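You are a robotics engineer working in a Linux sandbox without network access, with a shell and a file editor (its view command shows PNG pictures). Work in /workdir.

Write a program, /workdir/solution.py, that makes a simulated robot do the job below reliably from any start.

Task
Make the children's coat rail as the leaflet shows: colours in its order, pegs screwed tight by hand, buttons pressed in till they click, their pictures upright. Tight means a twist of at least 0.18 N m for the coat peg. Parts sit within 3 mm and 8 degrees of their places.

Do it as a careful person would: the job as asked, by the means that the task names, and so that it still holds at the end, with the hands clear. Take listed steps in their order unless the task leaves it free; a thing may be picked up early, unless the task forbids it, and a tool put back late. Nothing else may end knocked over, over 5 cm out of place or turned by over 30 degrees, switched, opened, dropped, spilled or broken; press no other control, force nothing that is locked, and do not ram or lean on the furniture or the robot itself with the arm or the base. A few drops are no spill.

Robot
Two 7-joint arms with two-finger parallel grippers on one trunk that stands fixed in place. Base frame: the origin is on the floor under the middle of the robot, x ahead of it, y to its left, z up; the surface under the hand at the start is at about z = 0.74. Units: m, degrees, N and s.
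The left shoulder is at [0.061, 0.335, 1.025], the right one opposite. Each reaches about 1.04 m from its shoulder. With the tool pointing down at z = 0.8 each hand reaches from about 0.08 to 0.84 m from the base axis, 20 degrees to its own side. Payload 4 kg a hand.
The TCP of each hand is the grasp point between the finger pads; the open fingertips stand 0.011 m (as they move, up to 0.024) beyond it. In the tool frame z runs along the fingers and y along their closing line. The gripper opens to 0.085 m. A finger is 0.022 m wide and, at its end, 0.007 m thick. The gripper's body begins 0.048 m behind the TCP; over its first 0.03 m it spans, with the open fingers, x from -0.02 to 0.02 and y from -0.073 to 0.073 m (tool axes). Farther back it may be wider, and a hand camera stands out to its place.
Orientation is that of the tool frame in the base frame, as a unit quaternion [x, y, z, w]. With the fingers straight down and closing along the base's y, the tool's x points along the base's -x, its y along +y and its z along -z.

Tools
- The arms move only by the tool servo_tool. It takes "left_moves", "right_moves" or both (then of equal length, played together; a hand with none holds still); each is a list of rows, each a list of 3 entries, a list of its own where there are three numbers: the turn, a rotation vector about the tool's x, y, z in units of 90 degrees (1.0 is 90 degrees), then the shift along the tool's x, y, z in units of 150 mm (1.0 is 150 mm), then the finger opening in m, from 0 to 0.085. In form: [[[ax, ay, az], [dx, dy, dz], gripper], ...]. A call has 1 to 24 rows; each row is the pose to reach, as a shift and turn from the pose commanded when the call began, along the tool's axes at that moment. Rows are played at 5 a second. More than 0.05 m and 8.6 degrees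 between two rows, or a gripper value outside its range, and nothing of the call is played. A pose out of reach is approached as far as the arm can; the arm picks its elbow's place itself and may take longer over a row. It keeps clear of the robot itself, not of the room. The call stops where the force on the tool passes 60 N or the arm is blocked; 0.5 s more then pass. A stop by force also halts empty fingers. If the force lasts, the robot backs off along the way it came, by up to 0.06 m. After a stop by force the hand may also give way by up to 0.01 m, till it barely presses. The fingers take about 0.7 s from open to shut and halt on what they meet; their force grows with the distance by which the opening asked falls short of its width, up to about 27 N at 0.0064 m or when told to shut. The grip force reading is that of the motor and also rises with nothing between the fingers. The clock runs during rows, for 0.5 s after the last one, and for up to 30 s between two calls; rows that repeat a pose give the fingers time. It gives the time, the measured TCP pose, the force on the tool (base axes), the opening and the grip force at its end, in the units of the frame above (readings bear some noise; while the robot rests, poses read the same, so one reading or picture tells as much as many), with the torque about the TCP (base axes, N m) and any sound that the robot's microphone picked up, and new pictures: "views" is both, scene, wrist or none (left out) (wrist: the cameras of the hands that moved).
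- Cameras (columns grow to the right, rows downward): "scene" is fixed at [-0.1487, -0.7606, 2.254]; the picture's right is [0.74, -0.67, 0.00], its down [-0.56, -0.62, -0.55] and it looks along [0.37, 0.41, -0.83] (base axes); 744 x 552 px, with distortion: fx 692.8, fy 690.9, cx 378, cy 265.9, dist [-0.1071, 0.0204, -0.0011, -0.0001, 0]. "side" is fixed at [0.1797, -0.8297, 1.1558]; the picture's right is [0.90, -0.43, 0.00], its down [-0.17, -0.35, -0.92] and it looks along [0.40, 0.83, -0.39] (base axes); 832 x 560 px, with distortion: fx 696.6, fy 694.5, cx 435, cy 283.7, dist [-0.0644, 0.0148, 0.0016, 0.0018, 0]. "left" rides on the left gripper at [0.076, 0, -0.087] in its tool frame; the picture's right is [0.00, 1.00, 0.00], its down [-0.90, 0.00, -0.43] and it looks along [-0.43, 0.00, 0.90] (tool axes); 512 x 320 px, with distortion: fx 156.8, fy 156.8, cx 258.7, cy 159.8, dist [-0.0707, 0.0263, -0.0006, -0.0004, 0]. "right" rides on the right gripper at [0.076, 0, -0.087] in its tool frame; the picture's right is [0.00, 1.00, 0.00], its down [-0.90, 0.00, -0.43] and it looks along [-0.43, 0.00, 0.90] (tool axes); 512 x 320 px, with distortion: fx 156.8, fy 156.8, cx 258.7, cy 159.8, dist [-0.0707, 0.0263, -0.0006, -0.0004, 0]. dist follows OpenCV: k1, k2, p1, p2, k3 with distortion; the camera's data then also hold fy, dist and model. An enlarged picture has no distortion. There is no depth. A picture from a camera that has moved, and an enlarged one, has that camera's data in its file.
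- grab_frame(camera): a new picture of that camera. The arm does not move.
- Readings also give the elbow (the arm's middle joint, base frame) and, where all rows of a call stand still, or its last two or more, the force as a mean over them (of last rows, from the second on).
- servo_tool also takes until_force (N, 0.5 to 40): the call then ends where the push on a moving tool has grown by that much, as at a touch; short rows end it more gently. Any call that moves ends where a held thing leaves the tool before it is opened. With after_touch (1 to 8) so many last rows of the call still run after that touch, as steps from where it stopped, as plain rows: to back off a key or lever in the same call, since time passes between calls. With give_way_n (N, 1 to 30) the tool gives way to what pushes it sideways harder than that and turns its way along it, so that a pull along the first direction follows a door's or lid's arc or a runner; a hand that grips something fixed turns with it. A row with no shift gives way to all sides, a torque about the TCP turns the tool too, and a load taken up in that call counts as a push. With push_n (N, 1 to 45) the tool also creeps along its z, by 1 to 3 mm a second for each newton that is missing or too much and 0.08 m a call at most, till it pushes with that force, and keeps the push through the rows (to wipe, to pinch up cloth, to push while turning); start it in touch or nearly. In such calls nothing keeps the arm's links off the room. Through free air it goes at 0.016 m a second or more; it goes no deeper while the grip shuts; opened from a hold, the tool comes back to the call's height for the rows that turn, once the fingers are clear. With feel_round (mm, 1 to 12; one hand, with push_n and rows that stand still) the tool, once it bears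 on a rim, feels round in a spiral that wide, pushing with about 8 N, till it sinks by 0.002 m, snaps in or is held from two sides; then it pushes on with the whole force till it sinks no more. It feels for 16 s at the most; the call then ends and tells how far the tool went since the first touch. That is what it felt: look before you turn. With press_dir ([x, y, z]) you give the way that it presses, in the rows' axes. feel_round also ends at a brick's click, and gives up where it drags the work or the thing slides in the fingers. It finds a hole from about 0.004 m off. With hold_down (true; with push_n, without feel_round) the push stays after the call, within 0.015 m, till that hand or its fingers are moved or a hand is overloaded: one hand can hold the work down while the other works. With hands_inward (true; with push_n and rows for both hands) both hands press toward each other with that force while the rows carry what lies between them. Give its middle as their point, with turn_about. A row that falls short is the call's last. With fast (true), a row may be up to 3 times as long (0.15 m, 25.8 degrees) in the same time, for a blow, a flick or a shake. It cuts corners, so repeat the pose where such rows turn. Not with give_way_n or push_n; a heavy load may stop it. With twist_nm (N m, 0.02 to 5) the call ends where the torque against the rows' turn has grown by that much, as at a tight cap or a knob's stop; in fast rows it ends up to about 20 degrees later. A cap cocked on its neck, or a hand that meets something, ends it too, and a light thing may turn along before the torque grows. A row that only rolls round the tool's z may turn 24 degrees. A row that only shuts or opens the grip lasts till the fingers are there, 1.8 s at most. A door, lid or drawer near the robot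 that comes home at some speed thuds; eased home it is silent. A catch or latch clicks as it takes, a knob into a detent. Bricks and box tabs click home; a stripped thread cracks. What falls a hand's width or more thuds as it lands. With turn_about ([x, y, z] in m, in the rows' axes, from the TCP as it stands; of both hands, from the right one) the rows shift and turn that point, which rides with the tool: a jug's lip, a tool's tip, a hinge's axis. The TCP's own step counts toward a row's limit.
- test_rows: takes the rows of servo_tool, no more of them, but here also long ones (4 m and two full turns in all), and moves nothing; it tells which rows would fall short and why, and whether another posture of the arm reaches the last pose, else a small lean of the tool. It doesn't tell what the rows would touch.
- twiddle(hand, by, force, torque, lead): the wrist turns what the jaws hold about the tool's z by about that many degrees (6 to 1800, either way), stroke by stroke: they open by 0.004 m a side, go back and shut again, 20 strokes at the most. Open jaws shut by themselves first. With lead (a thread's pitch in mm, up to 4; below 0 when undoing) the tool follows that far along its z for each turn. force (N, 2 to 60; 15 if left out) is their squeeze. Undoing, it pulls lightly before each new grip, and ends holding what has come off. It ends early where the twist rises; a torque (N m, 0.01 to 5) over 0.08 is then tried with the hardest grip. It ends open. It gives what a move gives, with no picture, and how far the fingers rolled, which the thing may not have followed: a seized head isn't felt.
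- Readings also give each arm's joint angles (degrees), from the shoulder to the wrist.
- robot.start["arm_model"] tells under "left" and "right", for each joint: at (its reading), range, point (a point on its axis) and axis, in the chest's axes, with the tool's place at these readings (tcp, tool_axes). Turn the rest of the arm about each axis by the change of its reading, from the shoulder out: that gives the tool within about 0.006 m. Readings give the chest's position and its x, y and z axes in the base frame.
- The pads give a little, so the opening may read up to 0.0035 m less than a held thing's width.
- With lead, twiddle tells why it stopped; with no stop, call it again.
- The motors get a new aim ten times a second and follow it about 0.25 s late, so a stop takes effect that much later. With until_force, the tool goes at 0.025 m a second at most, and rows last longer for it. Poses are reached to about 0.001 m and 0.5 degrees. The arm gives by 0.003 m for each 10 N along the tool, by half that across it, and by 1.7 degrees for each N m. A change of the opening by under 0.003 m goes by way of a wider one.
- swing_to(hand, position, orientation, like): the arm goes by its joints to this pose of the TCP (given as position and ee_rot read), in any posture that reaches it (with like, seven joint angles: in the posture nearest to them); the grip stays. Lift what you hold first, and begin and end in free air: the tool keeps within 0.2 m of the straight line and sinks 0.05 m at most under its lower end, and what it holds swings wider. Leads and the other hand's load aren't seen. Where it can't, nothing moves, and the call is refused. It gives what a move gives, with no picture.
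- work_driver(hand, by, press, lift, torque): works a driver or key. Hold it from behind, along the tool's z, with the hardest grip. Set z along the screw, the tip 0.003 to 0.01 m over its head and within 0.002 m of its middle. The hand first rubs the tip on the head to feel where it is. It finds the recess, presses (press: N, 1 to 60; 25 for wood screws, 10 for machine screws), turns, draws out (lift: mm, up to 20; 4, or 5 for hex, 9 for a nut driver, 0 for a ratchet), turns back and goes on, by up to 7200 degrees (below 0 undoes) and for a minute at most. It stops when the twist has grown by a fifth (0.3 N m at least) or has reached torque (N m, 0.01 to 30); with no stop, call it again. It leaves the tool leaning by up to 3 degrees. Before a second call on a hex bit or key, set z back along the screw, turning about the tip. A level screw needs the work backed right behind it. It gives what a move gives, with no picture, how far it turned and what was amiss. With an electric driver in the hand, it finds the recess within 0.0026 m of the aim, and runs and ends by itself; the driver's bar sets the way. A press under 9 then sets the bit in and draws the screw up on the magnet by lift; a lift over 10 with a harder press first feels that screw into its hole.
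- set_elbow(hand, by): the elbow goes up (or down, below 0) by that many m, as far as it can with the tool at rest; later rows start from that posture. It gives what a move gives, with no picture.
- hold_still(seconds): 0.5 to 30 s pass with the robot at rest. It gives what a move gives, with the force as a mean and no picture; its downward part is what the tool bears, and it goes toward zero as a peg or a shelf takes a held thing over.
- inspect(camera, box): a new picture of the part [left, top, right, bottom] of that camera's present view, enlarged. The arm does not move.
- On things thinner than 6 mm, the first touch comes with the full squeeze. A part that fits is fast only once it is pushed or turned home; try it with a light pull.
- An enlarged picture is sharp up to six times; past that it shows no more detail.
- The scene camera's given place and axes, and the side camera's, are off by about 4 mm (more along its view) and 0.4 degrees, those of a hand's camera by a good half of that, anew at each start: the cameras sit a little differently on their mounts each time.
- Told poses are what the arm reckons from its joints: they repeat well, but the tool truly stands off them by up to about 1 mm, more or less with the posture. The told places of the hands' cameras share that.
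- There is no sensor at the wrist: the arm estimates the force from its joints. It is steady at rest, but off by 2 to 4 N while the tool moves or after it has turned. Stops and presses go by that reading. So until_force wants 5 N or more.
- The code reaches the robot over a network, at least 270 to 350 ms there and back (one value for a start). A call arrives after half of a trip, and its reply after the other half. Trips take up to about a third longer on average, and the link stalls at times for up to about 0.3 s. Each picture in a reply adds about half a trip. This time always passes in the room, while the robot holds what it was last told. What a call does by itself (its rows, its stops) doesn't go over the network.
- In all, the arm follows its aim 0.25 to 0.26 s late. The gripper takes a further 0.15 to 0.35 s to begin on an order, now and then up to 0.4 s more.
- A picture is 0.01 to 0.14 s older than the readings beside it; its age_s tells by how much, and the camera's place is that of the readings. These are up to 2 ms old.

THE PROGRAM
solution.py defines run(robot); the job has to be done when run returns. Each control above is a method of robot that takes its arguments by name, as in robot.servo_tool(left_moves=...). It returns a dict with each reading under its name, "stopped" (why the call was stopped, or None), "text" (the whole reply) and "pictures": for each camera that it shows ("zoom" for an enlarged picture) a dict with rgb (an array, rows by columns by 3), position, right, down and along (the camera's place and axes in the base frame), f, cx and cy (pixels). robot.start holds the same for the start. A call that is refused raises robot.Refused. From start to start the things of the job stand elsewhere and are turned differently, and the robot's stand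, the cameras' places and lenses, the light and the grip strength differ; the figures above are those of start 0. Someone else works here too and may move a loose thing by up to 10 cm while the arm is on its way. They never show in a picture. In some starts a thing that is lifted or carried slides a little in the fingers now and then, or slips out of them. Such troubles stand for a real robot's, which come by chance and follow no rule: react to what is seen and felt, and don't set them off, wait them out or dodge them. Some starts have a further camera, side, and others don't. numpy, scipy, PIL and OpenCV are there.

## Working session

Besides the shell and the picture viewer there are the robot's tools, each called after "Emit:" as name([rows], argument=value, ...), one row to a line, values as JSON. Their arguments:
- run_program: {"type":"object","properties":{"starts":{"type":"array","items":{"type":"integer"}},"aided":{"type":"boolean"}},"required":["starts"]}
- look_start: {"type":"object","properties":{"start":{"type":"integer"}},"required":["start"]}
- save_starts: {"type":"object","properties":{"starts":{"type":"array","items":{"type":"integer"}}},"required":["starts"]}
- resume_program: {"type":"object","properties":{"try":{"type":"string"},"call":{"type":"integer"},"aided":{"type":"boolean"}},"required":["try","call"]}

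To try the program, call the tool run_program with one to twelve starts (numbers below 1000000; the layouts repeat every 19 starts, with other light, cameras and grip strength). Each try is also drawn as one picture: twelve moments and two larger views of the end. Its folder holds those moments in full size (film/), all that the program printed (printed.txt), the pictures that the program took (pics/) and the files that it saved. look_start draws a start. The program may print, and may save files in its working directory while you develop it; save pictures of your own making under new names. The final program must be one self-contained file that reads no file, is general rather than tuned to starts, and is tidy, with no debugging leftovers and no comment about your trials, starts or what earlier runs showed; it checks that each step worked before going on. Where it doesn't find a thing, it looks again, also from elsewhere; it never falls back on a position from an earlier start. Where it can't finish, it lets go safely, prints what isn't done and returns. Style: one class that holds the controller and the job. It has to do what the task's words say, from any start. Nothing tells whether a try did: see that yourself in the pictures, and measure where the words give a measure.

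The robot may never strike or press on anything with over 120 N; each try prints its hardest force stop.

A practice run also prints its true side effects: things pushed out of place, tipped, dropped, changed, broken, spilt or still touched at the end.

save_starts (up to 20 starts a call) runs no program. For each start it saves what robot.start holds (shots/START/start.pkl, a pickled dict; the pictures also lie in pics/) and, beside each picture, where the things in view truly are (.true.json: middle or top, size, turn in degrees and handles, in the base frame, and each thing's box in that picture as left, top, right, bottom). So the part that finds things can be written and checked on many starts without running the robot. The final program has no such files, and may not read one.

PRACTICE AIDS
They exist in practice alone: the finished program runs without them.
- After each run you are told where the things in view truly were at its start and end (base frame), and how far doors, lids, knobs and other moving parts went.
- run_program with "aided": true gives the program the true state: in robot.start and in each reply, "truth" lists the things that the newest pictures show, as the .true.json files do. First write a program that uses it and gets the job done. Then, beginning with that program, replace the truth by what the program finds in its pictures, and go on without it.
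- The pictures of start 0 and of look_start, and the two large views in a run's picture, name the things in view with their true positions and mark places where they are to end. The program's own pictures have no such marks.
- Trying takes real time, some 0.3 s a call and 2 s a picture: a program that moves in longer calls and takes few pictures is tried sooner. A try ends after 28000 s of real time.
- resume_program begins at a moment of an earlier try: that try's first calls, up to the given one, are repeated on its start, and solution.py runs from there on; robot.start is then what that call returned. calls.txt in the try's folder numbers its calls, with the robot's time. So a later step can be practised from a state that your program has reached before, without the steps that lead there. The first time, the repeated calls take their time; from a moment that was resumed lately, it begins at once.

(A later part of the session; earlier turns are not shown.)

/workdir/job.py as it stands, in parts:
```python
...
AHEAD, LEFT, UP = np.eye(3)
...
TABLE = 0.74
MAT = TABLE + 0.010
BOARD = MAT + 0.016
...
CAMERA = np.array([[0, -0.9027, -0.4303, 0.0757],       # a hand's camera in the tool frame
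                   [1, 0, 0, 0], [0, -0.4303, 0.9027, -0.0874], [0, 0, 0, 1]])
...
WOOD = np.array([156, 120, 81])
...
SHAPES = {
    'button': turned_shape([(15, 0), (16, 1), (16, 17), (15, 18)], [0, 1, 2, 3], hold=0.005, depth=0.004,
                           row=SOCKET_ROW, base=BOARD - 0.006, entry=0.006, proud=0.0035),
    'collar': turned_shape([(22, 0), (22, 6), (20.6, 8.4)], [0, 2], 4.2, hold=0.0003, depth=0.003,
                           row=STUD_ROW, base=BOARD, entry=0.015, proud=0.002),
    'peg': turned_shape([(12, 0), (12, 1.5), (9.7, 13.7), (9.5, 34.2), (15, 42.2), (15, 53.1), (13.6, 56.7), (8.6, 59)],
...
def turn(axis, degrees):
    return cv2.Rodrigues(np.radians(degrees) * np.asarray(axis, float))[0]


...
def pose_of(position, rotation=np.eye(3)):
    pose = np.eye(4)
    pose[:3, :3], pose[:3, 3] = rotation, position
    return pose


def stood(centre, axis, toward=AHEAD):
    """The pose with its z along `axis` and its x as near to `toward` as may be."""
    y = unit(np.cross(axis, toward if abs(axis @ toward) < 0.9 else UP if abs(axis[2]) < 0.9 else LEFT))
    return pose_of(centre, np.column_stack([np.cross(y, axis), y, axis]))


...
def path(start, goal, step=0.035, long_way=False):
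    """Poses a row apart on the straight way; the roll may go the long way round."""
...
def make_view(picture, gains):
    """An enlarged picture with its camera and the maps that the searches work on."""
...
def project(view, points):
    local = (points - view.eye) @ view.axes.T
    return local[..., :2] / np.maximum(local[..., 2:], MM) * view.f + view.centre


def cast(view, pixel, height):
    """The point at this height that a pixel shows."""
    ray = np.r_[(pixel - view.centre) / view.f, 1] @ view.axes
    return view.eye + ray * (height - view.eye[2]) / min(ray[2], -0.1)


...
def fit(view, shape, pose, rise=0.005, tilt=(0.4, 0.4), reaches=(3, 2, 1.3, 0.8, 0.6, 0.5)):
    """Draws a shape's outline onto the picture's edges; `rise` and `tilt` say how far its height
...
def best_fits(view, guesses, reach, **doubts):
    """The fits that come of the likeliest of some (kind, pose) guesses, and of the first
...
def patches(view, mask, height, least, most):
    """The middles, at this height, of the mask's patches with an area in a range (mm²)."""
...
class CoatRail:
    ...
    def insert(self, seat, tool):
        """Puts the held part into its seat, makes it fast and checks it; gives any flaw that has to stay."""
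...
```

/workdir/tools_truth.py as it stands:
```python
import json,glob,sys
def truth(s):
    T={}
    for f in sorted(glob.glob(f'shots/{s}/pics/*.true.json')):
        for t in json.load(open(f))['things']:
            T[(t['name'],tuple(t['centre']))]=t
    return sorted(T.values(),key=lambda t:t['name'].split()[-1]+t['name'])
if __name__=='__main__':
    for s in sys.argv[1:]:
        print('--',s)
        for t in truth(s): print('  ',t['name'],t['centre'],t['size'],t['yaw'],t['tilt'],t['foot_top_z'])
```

View /workdir/dev/s48_sheet4.png

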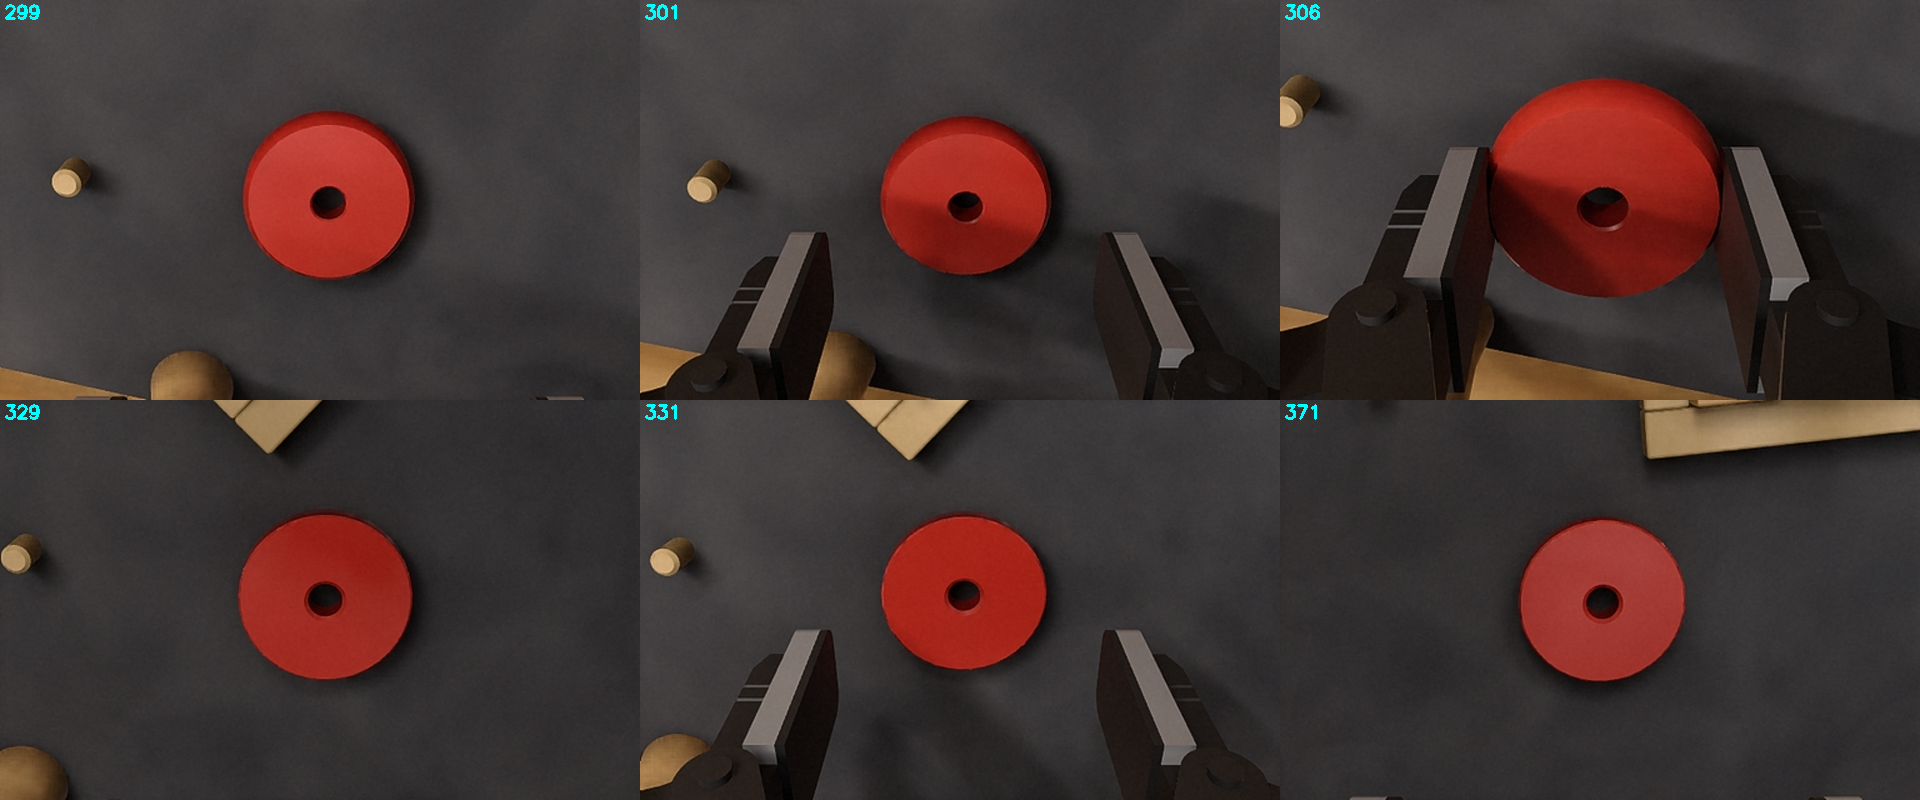

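View /workdir/dev/s48_sheet5.png

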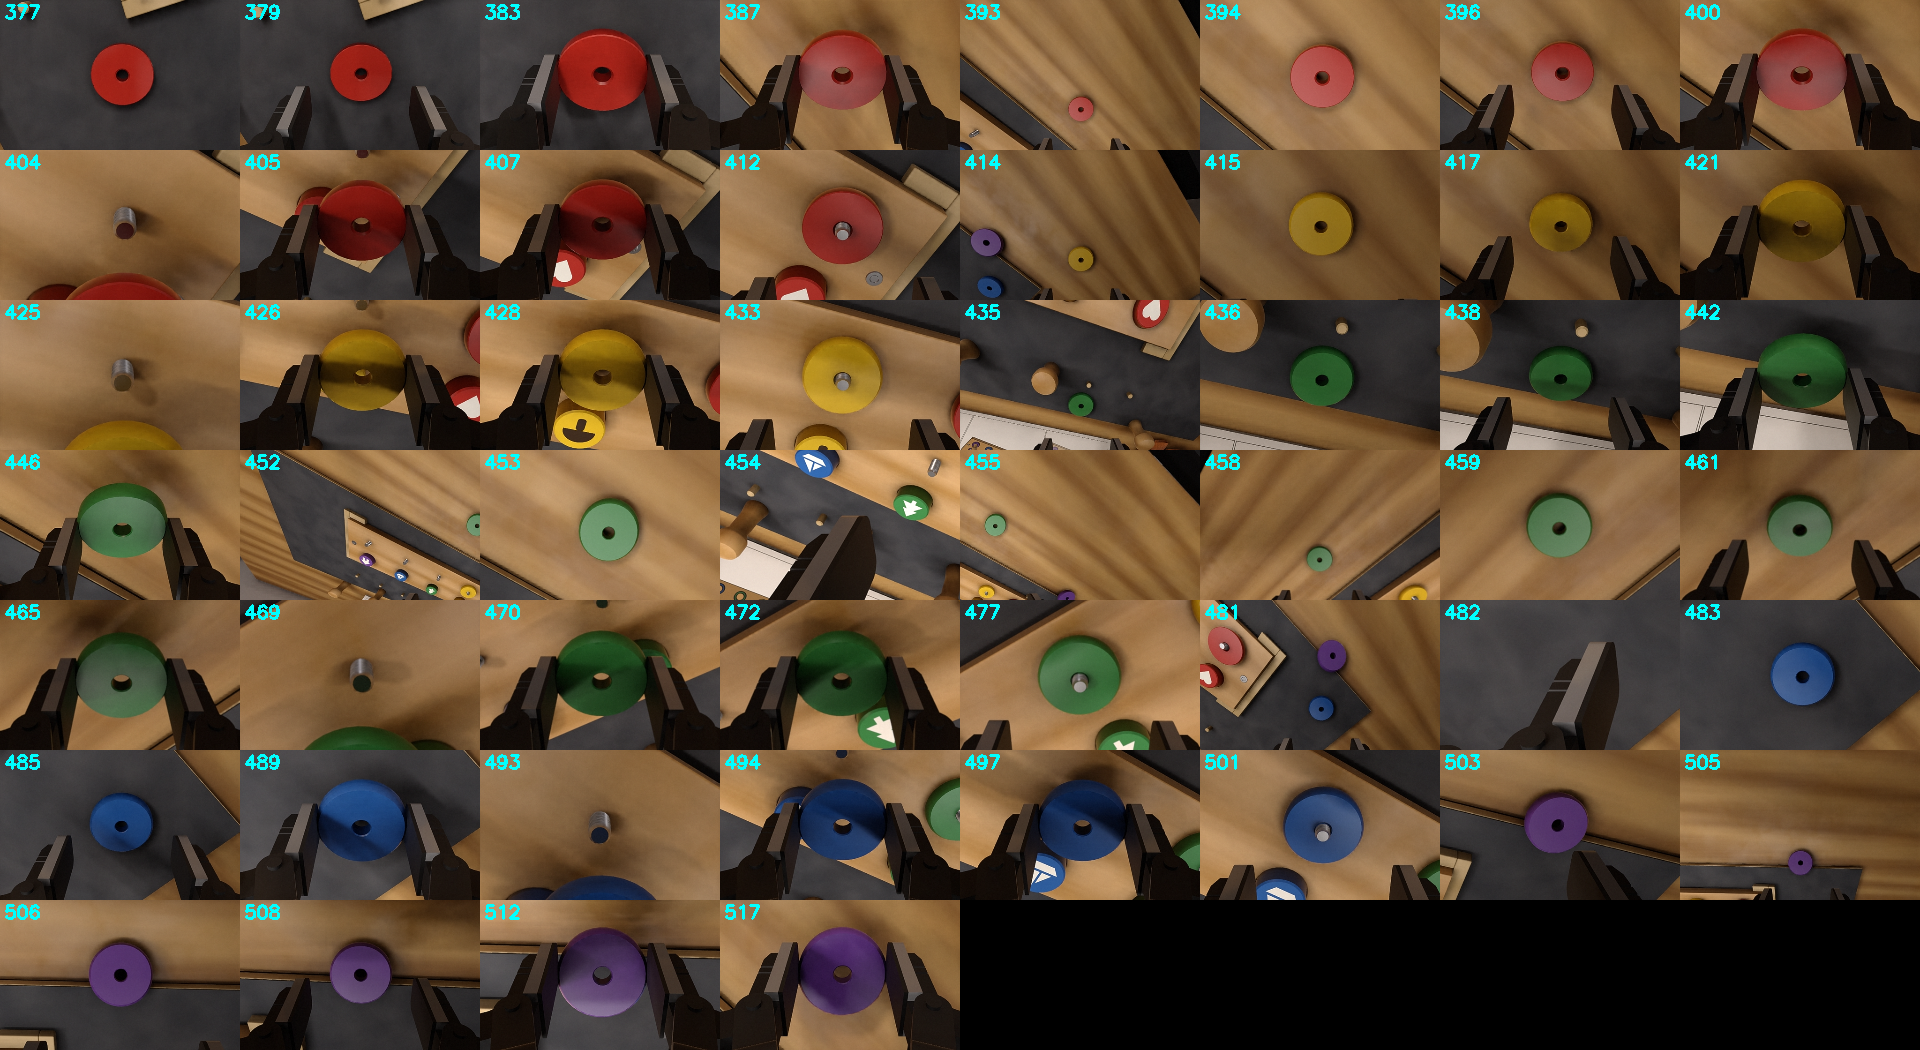

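```bash
cd /workdir && grep -H "collar" runs/01[0-8]_*/printed.txt | grep -i -E "slipped|shifted|close on" | cut -c1-170; cat dev/trailer.py; sed -n 1,140p dev/mock.py; ls dev
```

```text
runs/011_start4/printed.txt:purple place, collar: it has slipped out of the fingers
runs/014_start21/printed.txt:purple place, collar: it has slipped out of the fingers
runs/014_start31/printed.txt:yellow place, collar: it has slipped out of the fingers
runs/014_start31/printed.txt:purple place, collar: it has slipped out of the fingers
runs/017_start41/printed.txt:purple place, collar: it has slipped out of the fingers
runs/017_start41/printed.txt:purple place, collar: it has shifted in the fingers
runs/018_start48/printed.txt:red place, collar: it has slipped out of the fingers
runs/018_start48/printed.txt:red place, collar: the fingers did not close on it
runs/018_start48/printed.txt:green place, collar: it has slipped out of the fingers


# ===== development logging (not part of the final program) =====
import pickle as _pk, time as _tm, traceback as _tb, os as _os
np.set_printoptions(suppress=True, precision=4, linewidth=200)
_L = open('log.txt', 'w'); _rec = []; _job = [None]
def _fmt(x):
    if isinstance(x, np.ndarray) and x.shape == (4, 4):
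        return f'<{(x[:3,3]*1000).round(1)} z{x[:3,2].round(2)} b{bearing(x[:3,0]):.1f}>'
    if isinstance(x, Record):
        if hasattr(x, 'kind'): return f'[{x.colour} {x.kind} {_fmt(x.pose)}{"" if x.sure else "?"}]'
        if hasattr(x, 'tool'): return '{' + ' '.join(f'{k}={_fmt(v)}' for k, v in vars(x).items() if k != 'grip') + '}'
        return 'rec'
    if isinstance(x, (float, np.floating)): return f'{x:.4f}'
    if isinstance(x, (list, tuple)): return '(' + ','.join(map(_fmt, x[:6])) + ')'
    return '' if callable(x) else str(x)[:60]
def _log(*a):
    j = _job[0]; _L.write(f'{len(_rec):4d} {j.state["time"] if j else 0:7.1f} ' + ' '.join(map(_fmt, a)) + '\n'); _L.flush()
def _wrap(name, extra=None):
    f = getattr(CoatRail, name)
    def g(self, *a, **k):
        t = _tm.process_time()
        try: r = f(self, *a, **k)
        except RuntimeError as e:
            _log(name, 'RAISED', e); raise
        _log(name, self.hand, *a, '->', r, *(extra(self) if extra else ()), f'cpu{_tm.process_time()-t:.1f}'); return r
    setattr(CoatRail, name, g)
for _n in ('mount', 'plan_pick', 'examine', 'examine_dowel', 'measure_seat', 'screw', 'set_down', 'recover', 'make_way', 'close_in', 'check_seated'): _wrap(_n)
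_wrap('find_board', lambda s: (s.board,)); _wrap('calibrate', lambda s: (s.arms[s.hand].camera_fix * 1000, s.arms[s.hand].offset * 1000, s.board))
_wrap('measure_layout', lambda s: (s.layout.mat.ravel(), s.layout.table, s.layout.leaflet_ends, s.layout.leaflet)); _wrap('read_leaflet', lambda s: (s.order,))
_wrap('measure_grip', lambda s: (s.held.grip,)); _wrap('line_up', lambda s: (s.tool(),)); _wrap('study')
_wrap('press', lambda s: (s.heard,)); _wrap('unscrew'); _wrap('enter', lambda s: (s.tool(), s.heard)); _wrap('approach', lambda s: (s.tool(), s.state[s.hand + '_force']))
_wrap('search', lambda s: ('\n      '.join([''] + [_fmt(p) for p in s.parts]) if len(_rec) - _seen[0] > 0 and not _seen.__setitem__(0, len(_rec)) and not s.fitted else '',)); _seen = [0]
_bf = best_fits
def best_fits(view, guesses, reach, **k):
    r = _bf(view, guesses, reach, **k); _log('   fit', len(guesses), r[0].score, r[0].kind, r[0].pose); return r
_mount = CoatRail.mount
def _mount2(self, kind, slot):
    _pk.dump({k: v for k, v in vars(self).items() if k not in ('robot', 'state') and not callable(v)}, open(f'ck_{len(_rec)}.pkl', 'wb')); _log('=== MOUNT', kind, slot)
    return _mount(self, kind, slot)
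CoatRail.mount = _mount2
class _Tap:
    def __init__(s, robot): s.r = robot; s.start = robot.start; s.Refused = robot.Refused; s.f = open('rec.pkl', 'wb'); _pk.dump(robot.start, s.f)
    def __getattr__(s, n):
        def f(**k):
            r = getattr(s.r, n)(**k); _rec.append(n)
            small = dict(r); small['pictures'] = {c: {a: (cv2.imencode('.png', b)[1] if a == 'rgb' else b) for a, b in p.items()} for c, p in (r.get('pictures') or {}).items()}
            _pk.dump((n, k, small), s.f); s.f.flush()
            if n in ('twiddle', 'swing_to', 'set_elbow') or r.get('stopped') or r.get('heard') or 'out of reach' in r['text']:
                h = _job[0].hand; _log('   *', n, (r.get('stopped') or '')[-50:], r.get('heard'), r.get('fingers rolled'), np.round(r[h + '_joint angles']), np.array(r[h + '_position']), r[h + '_gripper_width'])
            return r
        return f
def run(robot):
    tap = _Tap(robot)
    try:
        if RESUME:
            job = CoatRail.__new__(CoatRail); vars(job).update(_pk.load(open(RESUME, 'rb'))); job.robot = tap; job.state = dict(robot.start); job.get_ready = lambda: None
        else: job = CoatRail(tap)
        _job[0] = job
        exec(DEV)
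    except Exception:
        _L.write(_tb.format_exc()); _L.flush(); raise
"""Offline check of the planner: ideal robot, perception replaced by the truth."""
import sys,pickle,time,importlib,numpy as np
sys.path.insert(0,'/workdir')
import job; from job import *
from tools_truth import truth
np.set_printoptions(suppress=True,precision=3,linewidth=200)
def emulate(arm,q,goal,n=3):
    for _ in range(n):
        tool,J,pts=arm_state(arm,q)
        e=np.r_[goal[:3,3]-tool[:3,3],rotvec(goal[:3,:3]@tool[:3,:3].T)]
        q=q+J.T@np.linalg.solve(J@J.T+1e-6*np.eye(6),e)
    return q
def world(s):
    T=truth(s); b=[t for t in T if 'board' in t['name']][0]['centre']; board=pose_of([b[0],b[1],0]); parts=[]
    for t in T:
        kind=t['name'].split()[-1]
        if kind not in STEPS: continue
        c=np.array(t['centre']); x,y=c[0]-b[0],c[1]-b[1]; axis=UP
        if t['tilt']>1:
            out=min([(abs(x+.105),-AHEAD),(abs(x-.193),AHEAD),(abs(y+.4),-LEFT),(abs(y-.4),LEFT)],key=lambda a:a[0])[1]
            axis=np.cos(np.radians(t['tilt']))*UP+np.sin(np.radians(t['tilt']))*out
            if t['tilt']==90: axis=unit(np.array([.08,-.99,0]))
        else: c[2]=(MAT if c[2]-SHAPES[kind].half>.745 else TABLE)+SHAPES[kind].half
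        a=np.radians(t['yaw']+90)
        parts.append(Record(kind=kind,colour=None if kind=='peg' else t['name'].split()[0],pose=pose_of(c,swing(UP,axis)@turn(UP,t['yaw']+90)),loose=True,grip=None,sure=True,sightings=[]))
    for y in (-.21,-.14,-.07,.14,.21): parts.append(Record(kind='dowel',colour=None,pose=board@pose_of([.131,y,MAT+.005]),loose=False,grip=None))
    return board,parts
class Robot:
    class Refused(Exception): pass
    def __init__(s,n): s.start=pickle.load(open(f'/workdir/shots/{n}/start.pkl','rb'))
class Mock(CoatRail):
    verbose=False
    def __init__(s,n):
        super().__init__(Robot(n)); s.n=n; s.t=0; s.calls=0; s.events=[]; s.worst=1
        s.board,s.parts=world(n)
        s.layout=Record(mat=np.array([[-.105,.193],[-.399,.399]]),table=[-.595,.633],leaflet_ends=[-.23,.2],leaflet=s.board@pose_of([.225,0,TABLE],turn(LEFT,LEAFLET_LEAN)))
        s.order=list(PAINTS)
    def put(s,hand,q):
        tool=arm_state(s.arms[hand],q)[0]
        s.state.update({hand+'_position':tool[:3,3],hand+'_ee_rot':Rotation.from_matrix(tool[:3,:3]).as_quat(),hand+'_joint angles':np.degrees(q)})
    def call(s,control,**a):
        s.calls+=1; s.t+=.9; h=a.get('hand',s.hand); arm=s.arms[h]; q=s.joints(h)
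        if control=='swing_to':
            s.put(h,emulate(arm,np.radians([-12,4,-12,116,1,60,134]),pose_of(a['position'],Rotation.from_quat(a['orientation']).as_matrix()),8)); s.t+=4
        elif control=='set_elbow':
            goal=s.tool(h); z0=arm_state(arm,q)[2][3][2]; s.t+=2
            for _ in range(60):
                _,J,p=arm_state(arm,q); n=np.linalg.svd(J)[2][-1]*.02
                c=max((emulate(arm,q+k*n,goal,1) for k in (1,-1)),key=lambda q:arm_state(arm,q)[2][3][2]); z=arm_state(arm,c)[2][3][2]
                if z<=p[3][2]+1e-5 or z>z0+a['by'] or (c<JOINT_LIMITS[0]).any() or (c>JOINT_LIMITS[1]).any(): break
                q=c
            s.put(h,q)
        elif control=='servo_tool':
            start=s.tool(h); last=start
            for r,d,g in a[h+'_moves']:
                goal=start@pose_of(np.array(d)*.15,Rotation.from_rotvec(np.array(r)*np.pi/2).as_matrix())
                dd,da=apart(last,goal); assert dd<.05 and da<8.6,(dd,da); last=goal; s.t+=.2
                q=emulate(arm,q,goal)
                if (q<JOINT_LIMITS[0]-.06).any() or (q>JOINT_LIMITS[1]+.06).any(): s.ev('LIMIT',np.degrees(q).round())
                if g>0: s.state[h+'_gripper_width']=g
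                elif s.target is not None: s.state[h+'_gripper_width']=2*SHAPES[s.target.kind].radius
                cloud=s.cloud() if s.held else hull(s.state[h+'_gripper_width'])
                c=clearance(apply(goal,cloud),[o for o in s.obstacles(s.target)]) if not s.contact else 1
                if c<-.002: s.ev('HIT',round(c,4),goal[:3,3],sys._getframe(2).f_code.co_name,sys._getframe(4).f_code.co_name)
            s.put(h,q)
        return {'stopped':None}
    target=None; contact=False
    def ev(s,*a):
        if not s.events or s.events[-1][0]!=a[0] or a[0] not in('HIT','LIMIT'): s.events.append(a)
    def get_ready(s):
        s.straighten()
    def plan_pick(s,part,seat,manner):
        t=time.process_time(); p=super().plan_pick(part,seat,manner); t=time.process_time()-t; s.t+=t; s.target=part
        s.ev('pick',(part.colour or '')[:3]+part.kind[:3],None if p is None else f"{p.hand[0]} {'D' if p.direct else 's'} lean{angle(p.tool[:3,2],-UP):.0f} pitch{angle(p.grip[:3,2],-UP):.0f} yaw{yaw_of(p.tool):.0f} c{p.cost:.1f}",f'{t:.0f}s',part.pose[:3,3])
        return p
    def picture(s,box): s.t+=.7
    def scan(s,*a,**k): pass
    def search(s,e): pass
    def measure(s,part):
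        s.t+=.7
        if not s.in_sight(part.pose[:3,3]): s.ev('unseen',project(s.whole_view(),part.pose[:3,3]))
    def measure_grip(s): s.t+=.7
    def measure_seat(s,k,seat): s.t+=.7; return seat
    def check_seated(s,part,seat): s.t+=.7
    def screw(s): s.t+=120; return True
    def insert(s,seat,tool):
        r=super().insert(seat,tool); s.contact=False; return r
    def line_up(s,*a):
        s.contact=True; return super().line_up(*a)
    def enter(s,part,tool,feel): s.contact=True; s.move(tool); s.heard='snap'; return True
    def lower(s,most): s.contact=True; s.move(shifted(s.tool(),-(most-.002)*UP)); s.contact=False; return True
if __name__=='__main__':
    v='-v' in sys.argv
    for n in [int(a) for a in sys.argv[1:] if a!='-v']:
        m=Mock(n); t=time.time(); m.build()
        picks=[e for e in m.events if e[0]=='pick']
        print('##',n,'picks',len(picks),'calls',m.calls,'sim',round(m.t),'cpu',round(time.time()-t),flush=True)
        for e in m.events:
            if v or e[0]!='pick' or e[2] is None or float(e[3][:-1])>4: print('   ',*e)
__pycache__
ba.py
cam.py
fitik.py
job_v1.py
job_v2.py
job_v2b.py
job_v3.py
job_v4.py
job_v5.py
job_v6.py
job_v7.py
kin.py
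lg.sh
lib.py
make.py
mock.py
mont.py
plan_view.py
prof.py
prof2.py
rec.py
replay.py
s48.py
s48_fit.png
s48_sheet.png
s48_sheet2.png
s48_sheet3.png
s48_sheet4.png
s48_sheet5.png
scen1.py
scen2.py
slid.py
stress.py
t_col.py
t_exam.py
t_gap.py
t_grip.py
t_mask.py
t_prof.py
t_prof2.py
t_show.py
t_track.py
t_wb.py
t_wb2.py
trailer.py
vis.py
```

```bash
cd /workdir && cat > dev/flipcheck.py <<'E'
"""For every close-up of a collar on its stud: how well the upright and the upside-down model fit."""
import sys, json, glob, os, numpy as np, cv2
sys.path.insert(0,'/workdir')
from job import *
from PIL import Image
def load(f):
    j=json.load(open(f[:-4]+'.json')); j['rgb']=np.array(Image.open(f).convert('RGB')); return j
def gains_of(run):
    fs=sorted(glob.glob(run+'/pics/*_zoom.png'))[2:16]
    return WOOD/np.median([np.median(np.array(Image.open(f).convert('RGB'))[::4,::4],axis=(0,1)) for f in fs],axis=0)
def collars(run):
    """(file, view, colour, point) for close-ups centred on a collar-sized coloured patch with a hole"""
    g=gains_of(run)
    for f in sorted(glob.glob(run+'/pics/*_zoom.png')):
        j=load(f)
        if j['f']<380: continue
        v=make_view(j,g)
        for colour,mask in v.colours.items():
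            for p in patches(v,mask,MAT+0.012,1150,2600):
                if norm(project(v,p)-v.size/2)<40: yield f,v,colour,p
if __name__=='__main__':
    for run in sys.argv[1:]:
        tiles=[]
        for f,v,colour,p in collars(run):
            im=cv2.resize(cv2.imread(f),(320,200)); cv2.putText(im,os.path.basename(f)[:3],(4,18),0,0.6,(255,255,0),2); tiles.append(im)
        print(run,len(tiles))
        while len(tiles)%6: tiles.append(np.zeros_like(tiles[0]))
        cv2.imwrite('dev/collars.png',np.vstack([np.hstack(tiles[i:i+6]) for i in range(0,len(tiles),6)]))
E
python3 dev/flipcheck.py runs/017_start41; cat runs/017_start41/printed.txt
```

```text
runs/017_start41 50
purple place, collar: it has slipped out of the fingers
purple place, collar: it has shifted in the fingers
The rail is finished.
```

View /workdir/dev/collars.png

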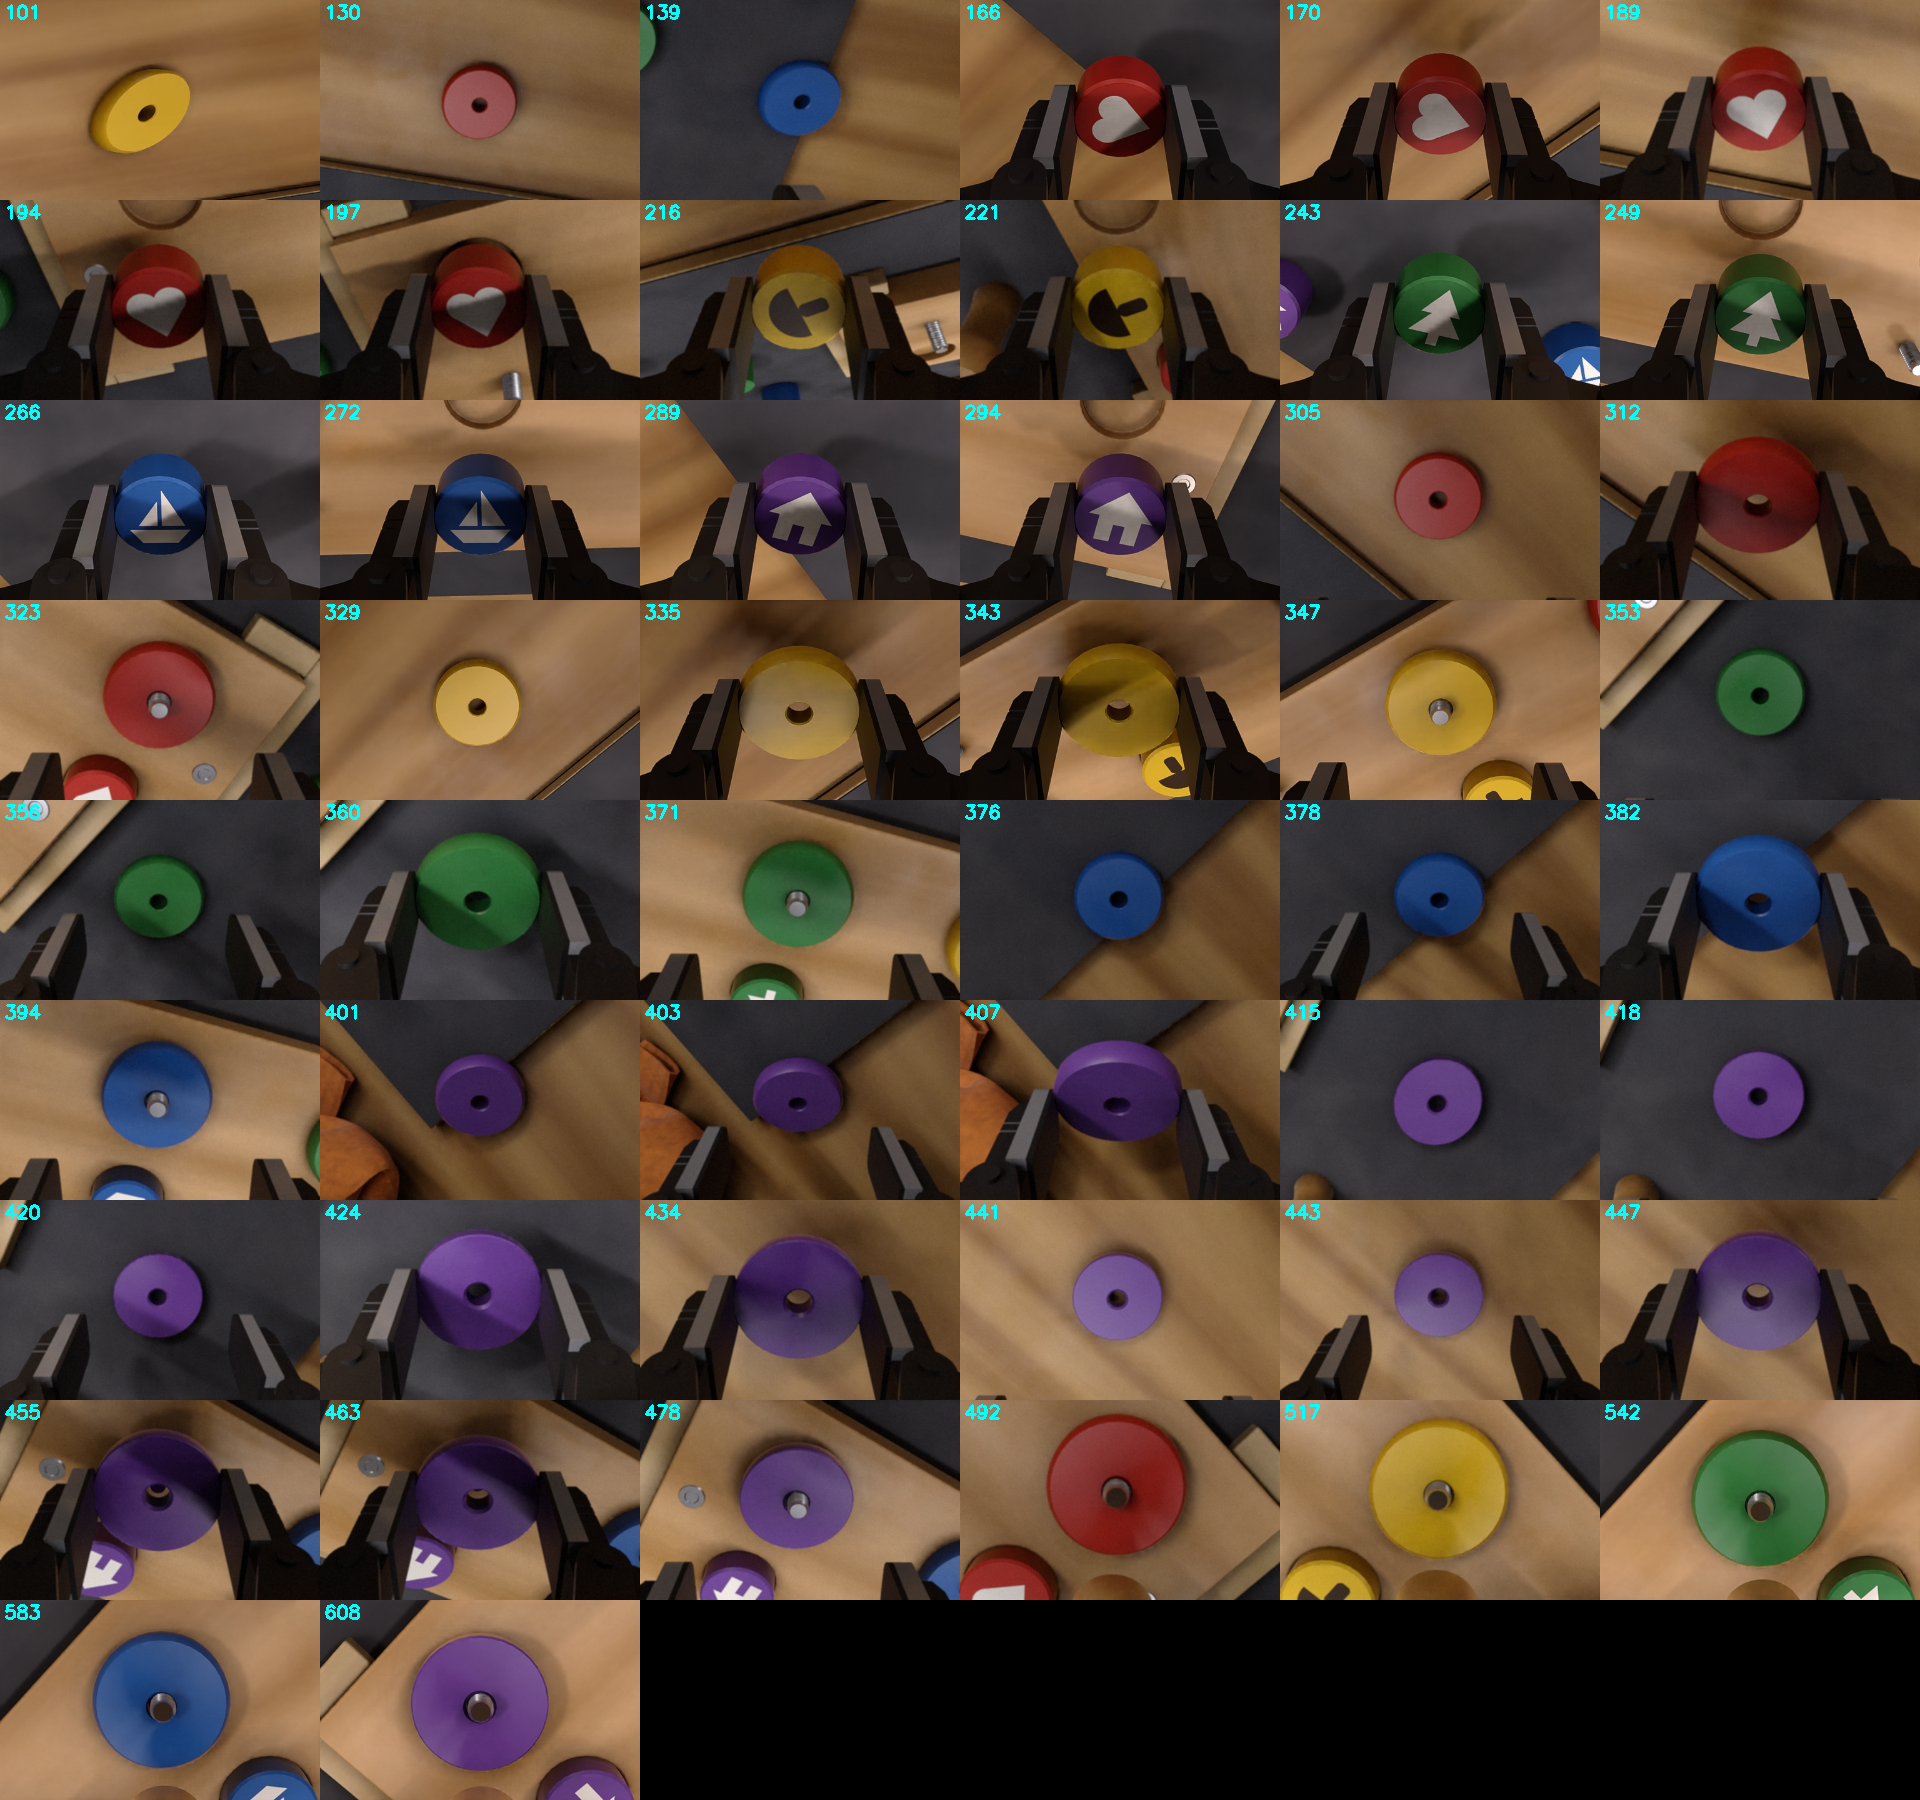

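```bash
cd /workdir && cat > dev/flipdata.py <<'E'
"""Collects the close-ups of collars from finished runs."""
import sys,pickle; sys.path.insert(0,'/workdir/dev')
from flipcheck import *
out=[]
shape=SHAPES['collar']
for run in sys.argv[2:]:
    g=gains_of(run)
    for f in sorted(glob.glob(run+'/pics/*_zoom.png')):
        j=load(f)
        if j['f']<330: continue
        v=make_view(j,g)
        c=(v.size//2).astype(int)
        share={k:m[c[1]-70:c[1]+70,c[0]-70:c[0]+70].mean() for k,m in v.colours.items()}
        colour=max(share,key=share.get)
        if share[colour]<0.35: continue
        tool=pose_of(v.eye,v.axes.T)@inv(CAMERA)
        grip=tool@pose_of([-.001,0,0.020],np.diag([-1.,1,-1]))
        held=norm(project(v,grip[:3,3])-v.size/2)<45 and abs(j['f']-575)<45 and v.eye[2]>0.865
        guesses=[]
        for s in (1,-1):
            if held: guesses.append([('collar',grip@pose_of(0,turn(LEFT,p+(s<0)*180))) for p in range(-40,41,10)])
            else: guesses.append([('collar',stood(cast(v,v.size/2,h+shape.half),s*UP)) for h in (TABLE,MAT,BOARD)])
        fits=[best_fits(v,gs,0.012)[0] for gs in guesses]
        if max(x.score for x in fits)>0.55:
            out.append(dict(f=f,gains=g,colour=colour,held=held,poses=[x.pose for x in fits],scores=[x.score for x in fits]))
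    print(run,len(out),flush=True)
pickle.dump(out,open(sys.argv[1],'wb'))
E
ls runs/014_start31/ | head -30; ls runs/014_start31/pics | wc -l
(timeout 560 python3 dev/flipdata.py dev/fd_a.pkl runs/017_start41 runs/018_start48 runs/014_start31 runs/014_start21 runs/011_start4 > dev/fd_a.log 2>&1 &
timeout 560 python3 dev/flipdata.py dev/fd_b.pkl runs/017_start38 runs/017_start40 runs/017_start42 runs/017_start44 runs/017_start49 > dev/fd_b.log 2>&1; wait); cat dev/fd_?.log
```

```text
calls.txt
ck_123.pkl
ck_161.pkl
ck_190.pkl
ck_237.pkl
ck_263.pkl
ck_283.pkl
ck_289.pkl
ck_309.pkl
ck_333.pkl
ck_346.pkl
ck_379.pkl
ck_400.pkl
ck_427.pkl
ck_447.pkl
ck_466.pkl
ck_487.pkl
ck_526.pkl
ck_564.pkl
ck_605.pkl
ck_644.pkl
ck_726.pkl
film
film.png
log.txt
pics
printed.txt
rec.pkl
solution.py
722
runs/017_start41 58
runs/018_start48 129
runs/014_start31 187
runs/014_start21 240
runs/011_start4 300
runs/017_start38 46
runs/017_start40 91
runs/017_start42 142
runs/017_start44 190
runs/017_start49 244
```

```bash
cd /workdir && python3 - <<'E'
import pickle,sys,numpy as np,os
sys.path.insert(0,'.')
from job import *
D=pickle.load(open('dev/fd_a.pkl','rb'))+pickle.load(open('dev/fd_b.pkl','rb'))
import collections
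by=collections.defaultdict(list)
for d in D:
    n=int(os.path.basename(d['f'])[:3]); by[(d['f'].split('/')[1],d['colour'])].append(f"{n}{'h' if d['held'] else ''}:{d['scores'][0]*100:.0f}/{d['scores'][1]*100:.0f}{'*' if d['scores'][1]>d['scores'][0] else ''}")
for k,v in by.items():
    if k[0] in('017_start41','018_start48','014_start31','014_start21','011_start4') and (k[1] in('purple',) or k in (('018_start48','red'),('018_start48','green'),('014_start31','yellow'))) or any('*' in x for x in v): print(*k,' '.join(v))
E
```

```text
017_start41 yellow 101:77/58 230:50/62* 329:89/81 331:86/65 335h:81/73 341h:79/69 343h:80/69 347:89/71 517:88/75
017_start41 red 130:82/76 201:51/62* 305:84/76 307:82/58 312h:75/63 317h:70/64 319h:78/66 323:84/68 492:84/87*
017_start41 blue 139:74/68 278:64/63 376:75/76* 378:75/64 382h:73/61 387h:77/68 389h:75/62 394:73/77* 583:74/80*
017_start41 green 255:50/66* 353:82/71 356:83/69 360h:84/65 365h:84/65 367h:79/63 371:76/76 542:81/80
017_start41 purple 285:37/56* 301:52/63* 398:64/64* 401:80/59 403:85/45 407h:80/57 415:58/74* 418:56/75* 420:44/77* 424h:58/84* 429h:67/80* 434h:65/84* 441:61/76* 443:61/79* 447h:63/84* 452h:65/79* 455h:64/82* 461h:63/78* 463h:61/78* 471h:55/76* 473h:65/76* 478:61/86* 608:51/81*
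018_start48 blue 129:85/73 483:89/74 485:86/72 489h:92/69 494h:89/67 497h:88/70 501:82/71 682:71/82*
018_start48 purple 130:81/73 295:57/68* 503:85/60 506:89/72 508:81/70 512h:90/82 517h:89/79 525:83/77 527:89/62 531h:86/72 536h:80/68 539h:84/69 543:84/71 724:78/83*
018_start48 yellow 132:81/55 224:55/67* 415:83/79 417:76/68 421h:86/70 426h:83/70 428h:85/69 433:86/71 599:89/86
018_start48 red 136:82/71 299:85/79 301:83/62 306h:86/60 313:57/79* 316:58/78* 318:30/82* 321:48/82* 325:57/81* 329:61/75* 331:52/74* 342:52/79* 364:57/79* 368:43/74* 371:57/81* 377:56/80* 379:56/78* 383h:66/89* 387h:64/85* 394:58/83* 396:60/78* 400h:65/87* 405h:67/85* 407h:52/85* 412:58/81* 575:64/87*
018_start48 green 144:86/73 250:53/65* 436:87/59 438:81/72 442h:89/61 446:90/73 453:84/79 459:78/81* 461:80/64 465h:82/73 470h:79/68 472h:77/69 477:79/72 640:73/81*
014_start31 red 132:89/69 188:56/67* 356:87/77 358:83/67 363h:90/63 368h:88/65 370h:87/67 374:89/66 568:88/85
014_start31 blue 136:75/59 321:49/71* 478:78/81* 480:75/67 484h:90/68 489h:88/73 491h:89/73 495:84/69 778:77/68
014_start31 purple 144:81/56 349:50/60* 500:81/81 502:82/65 506h:90/64 515:92/68 519:87/78 521:89/70 526h:84/65 531h:80/62 533h:84/66 537:86/70 821:81/84*
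014_start31 yellow 272:57/63* 376:84/59 381:78/70 383:83/43 386:82/67 391:84/67 395:91/78 401:81/66 408:78/73 410:81/56 415:81/55 423:88/71 428:92/81 430:85/62 434h:88/71 440h:81/69 442h:85/72 446:87/73 609:89/82
014_start31 green 300:50/57* 448:83/62 454:85/57 457:41/58* 468h:90/72 470h:90/73 475:88/75 652:75/81*
014_start21 green 100:75/50 261:43/56* 277:52/63* 402:81/83* 404:85/66 408h:85/72 413h:83/70 415h:82/68 420:81/72 580:77/81*
014_start21 purple 107:27/59* 140:62/60 349:62/61 446:75/81* 448:73/68 452h:76/58 458:80/65 463:78/68 465:78/62 469h:79/57 474h:80/60 476h:78/57 480:80/69 663:79/83*
014_start21 blue 109:77/54 324:49/65* 425:82/81 427:83/65 431h:77/68 436h:80/66 438h:76/66 443:77/72 621:73/81*
014_start21 yellow 139:79/70 213:43/56* 375:80/73 377:81/67 382h:76/59 387h:69/63 389h:73/61 391h:72/61 393h:73/62 397:86/65 554:88/85
014_start21 red 149:77/74 203:45/68* 354:78/75 356:75/70 361h:80/62 366h:75/64 368h:79/65 372:81/68 512:83/83*
011_start4 blue 110:79/56 317:50/70* 411:90/73 414:86/71 418h:87/73 422:91/70 428:84/77 430:89/64 435h:90/76 440h:88/75 442h:88/74 446:83/72 650:73/80*
011_start4 purple 135:87/78 338:51/63* 448:86/62 453:90/87 455:86/71 463:87/84 467:86/62 470:89/84 472:80/68 476h:89/73 480h:92/75 490:87/77 492:91/70 496h:90/74 501h:84/69 503h:86/69 508:89/68 675:82/83*
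011_start4 yellow 144:81/70 271:51/68* 365:84/79 367:86/73 371h:86/69 377h:79/71 379h:82/72 383:91/74 583:90/81
011_start4 green 152:77/66 294:51/63* 386:84/77 388:84/66 393h:89/65 398h:87/73 400h:86/73 402h:86/72 404h:87/72 408:86/76 609:80/80
017_start38 blue 113:81/35 447:84/76 449:81/59 453h:77/67 459h:77/63 461h:76/59 465:76/72 615:74/81*
017_start38 red 193:47/67* 363:83/77 365:85/71 369h:80/63 374h:68/62 376h:77/65 381:85/68 522:84/84*
017_start38 green 408:78/74 410:71/73* 415:89/49 419:84/71 425:76/81* 427:82/66 431h:80/64 437h:78/61 439h:79/64 443:78/73 574:78/80*
017_start38 purple 471:39/66* 473:75/60 477h:84/56 482:85/67 489:89/81 491:90/63 495h:87/67 500h:84/64 503h:82/66 507:83/72 643:82/84*
017_start40 green 100:73/51 255:44/55* 271:57/70* 420:77/82* 422:82/67 427h:81/74 432h:81/70 434h:80/69 438:82/73 584:75/81*
017_start40 purple 106:30/60* 137:71/61 467:82/79 470:79/66 474h:81/62 479h:83/61 481h:83/62 485:87/70 744:79/84*
017_start40 blue 108:71/54 318:51/67* 446:87/80 448:87/71 452h:88/72 457h:86/67 459h:85/71 463:81/71 625:71/81*
017_start40 red 148:81/73 200:49/63* 375:83/79 377:82/62 381h:86/65 387h:83/71 389h:83/67 393:87/68 515:86/83
017_start42 red 111:75/56 212:50/62* 308:89/74 310:89/71 315h:84/73 320h:80/62 322h:82/65 327:89/69 452:88/86
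017_start42 blue 112:78/59 282:54/65* 374:91/81 377:88/70 381h:85/70 386h:86/72 388h:86/72 392:82/71 561:72/82* 584:69/81*
017_start42 purple 132:88/82 304:59/40 395:86/58 399:90/87 401:80/68 405h:89/84 410h:89/83 417:86/81 419:90/64 423h:87/70 429h:81/64 431h:80/65 435:79/71 609:80/85*
017_start42 yellow 138:81/68 239:48/67* 330:82/78 332:85/70 336h:85/64 341h:79/67 344h:82/66 348:90/70 494:90/89
017_start42 green 147:79/64 261:53/68* 351:83/77 353:84/62 358h:87/66 363h:87/66 365h:86/65 369:83/74 520:76/81*
017_start44 blue 116:76/58 279:61/66* 385:87/81 387:89/70 391h:80/66 396h:81/61 398h:80/62 403:82/72 559:74/82*
017_start44 yellow 139:73/55 328:83/68 330:73/75* 337:78/59 339:84/61 343:57/60* 351h:80/69 353h:83/70 357:85/71 490:88/88*
017_start44 green 150:87/67 256:48/65* 363:87/76 365:83/68 369h:84/66 374h:86/66 376h:87/64 381:81/75 533:76/82*
017_start44 purple 151:72/65 301:49/64* 406:47/83* 408:76/68 412h:86/66 417h:87/65 420h:86/65 426h:88/65 428h:85/65 432:84/72 600:81/85*
017_start44 red 157:75/62 205:45/66* 307:81/68 309:79/61 313h:83/65 320h:76/64 322h:80/65 326:87/72 447:85/86*
017_start49 blue 106:71/49 270:37/63* 287:49/64* 406:85/73 408:86/68 412h:85/67 418h:88/68 420h:86/70 424:81/68 605:72/80*
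017_start49 green 133:66/76* 264:46/64* 377:79/62 383:81/64 385:47/58* 397h:86/67 399h:85/73 403:84/72 564:77/80*
017_start49 red 135:75/57 157:33/55* 315:86/74 317:81/59 321h:84/67 326h:77/65 328h:79/69 330h:77/67 335:88/69 480:85/77
017_start49 purple 136:71/67 309:46/66* 427:82/71 429:81/69 434h:87/64 438h:89/70 445:87/79 447:90/72 452h:90/74 457h:81/67 459h:84/68 463:86/73 630:79/84*
017_start49 yellow 149:77/59 239:50/68* 340:81/71 342:77/65 347:83/57 351:87/73 357:89/74 364h:81/70 369h:76/67 371h:80/68 375:88/69 522:90/86
```

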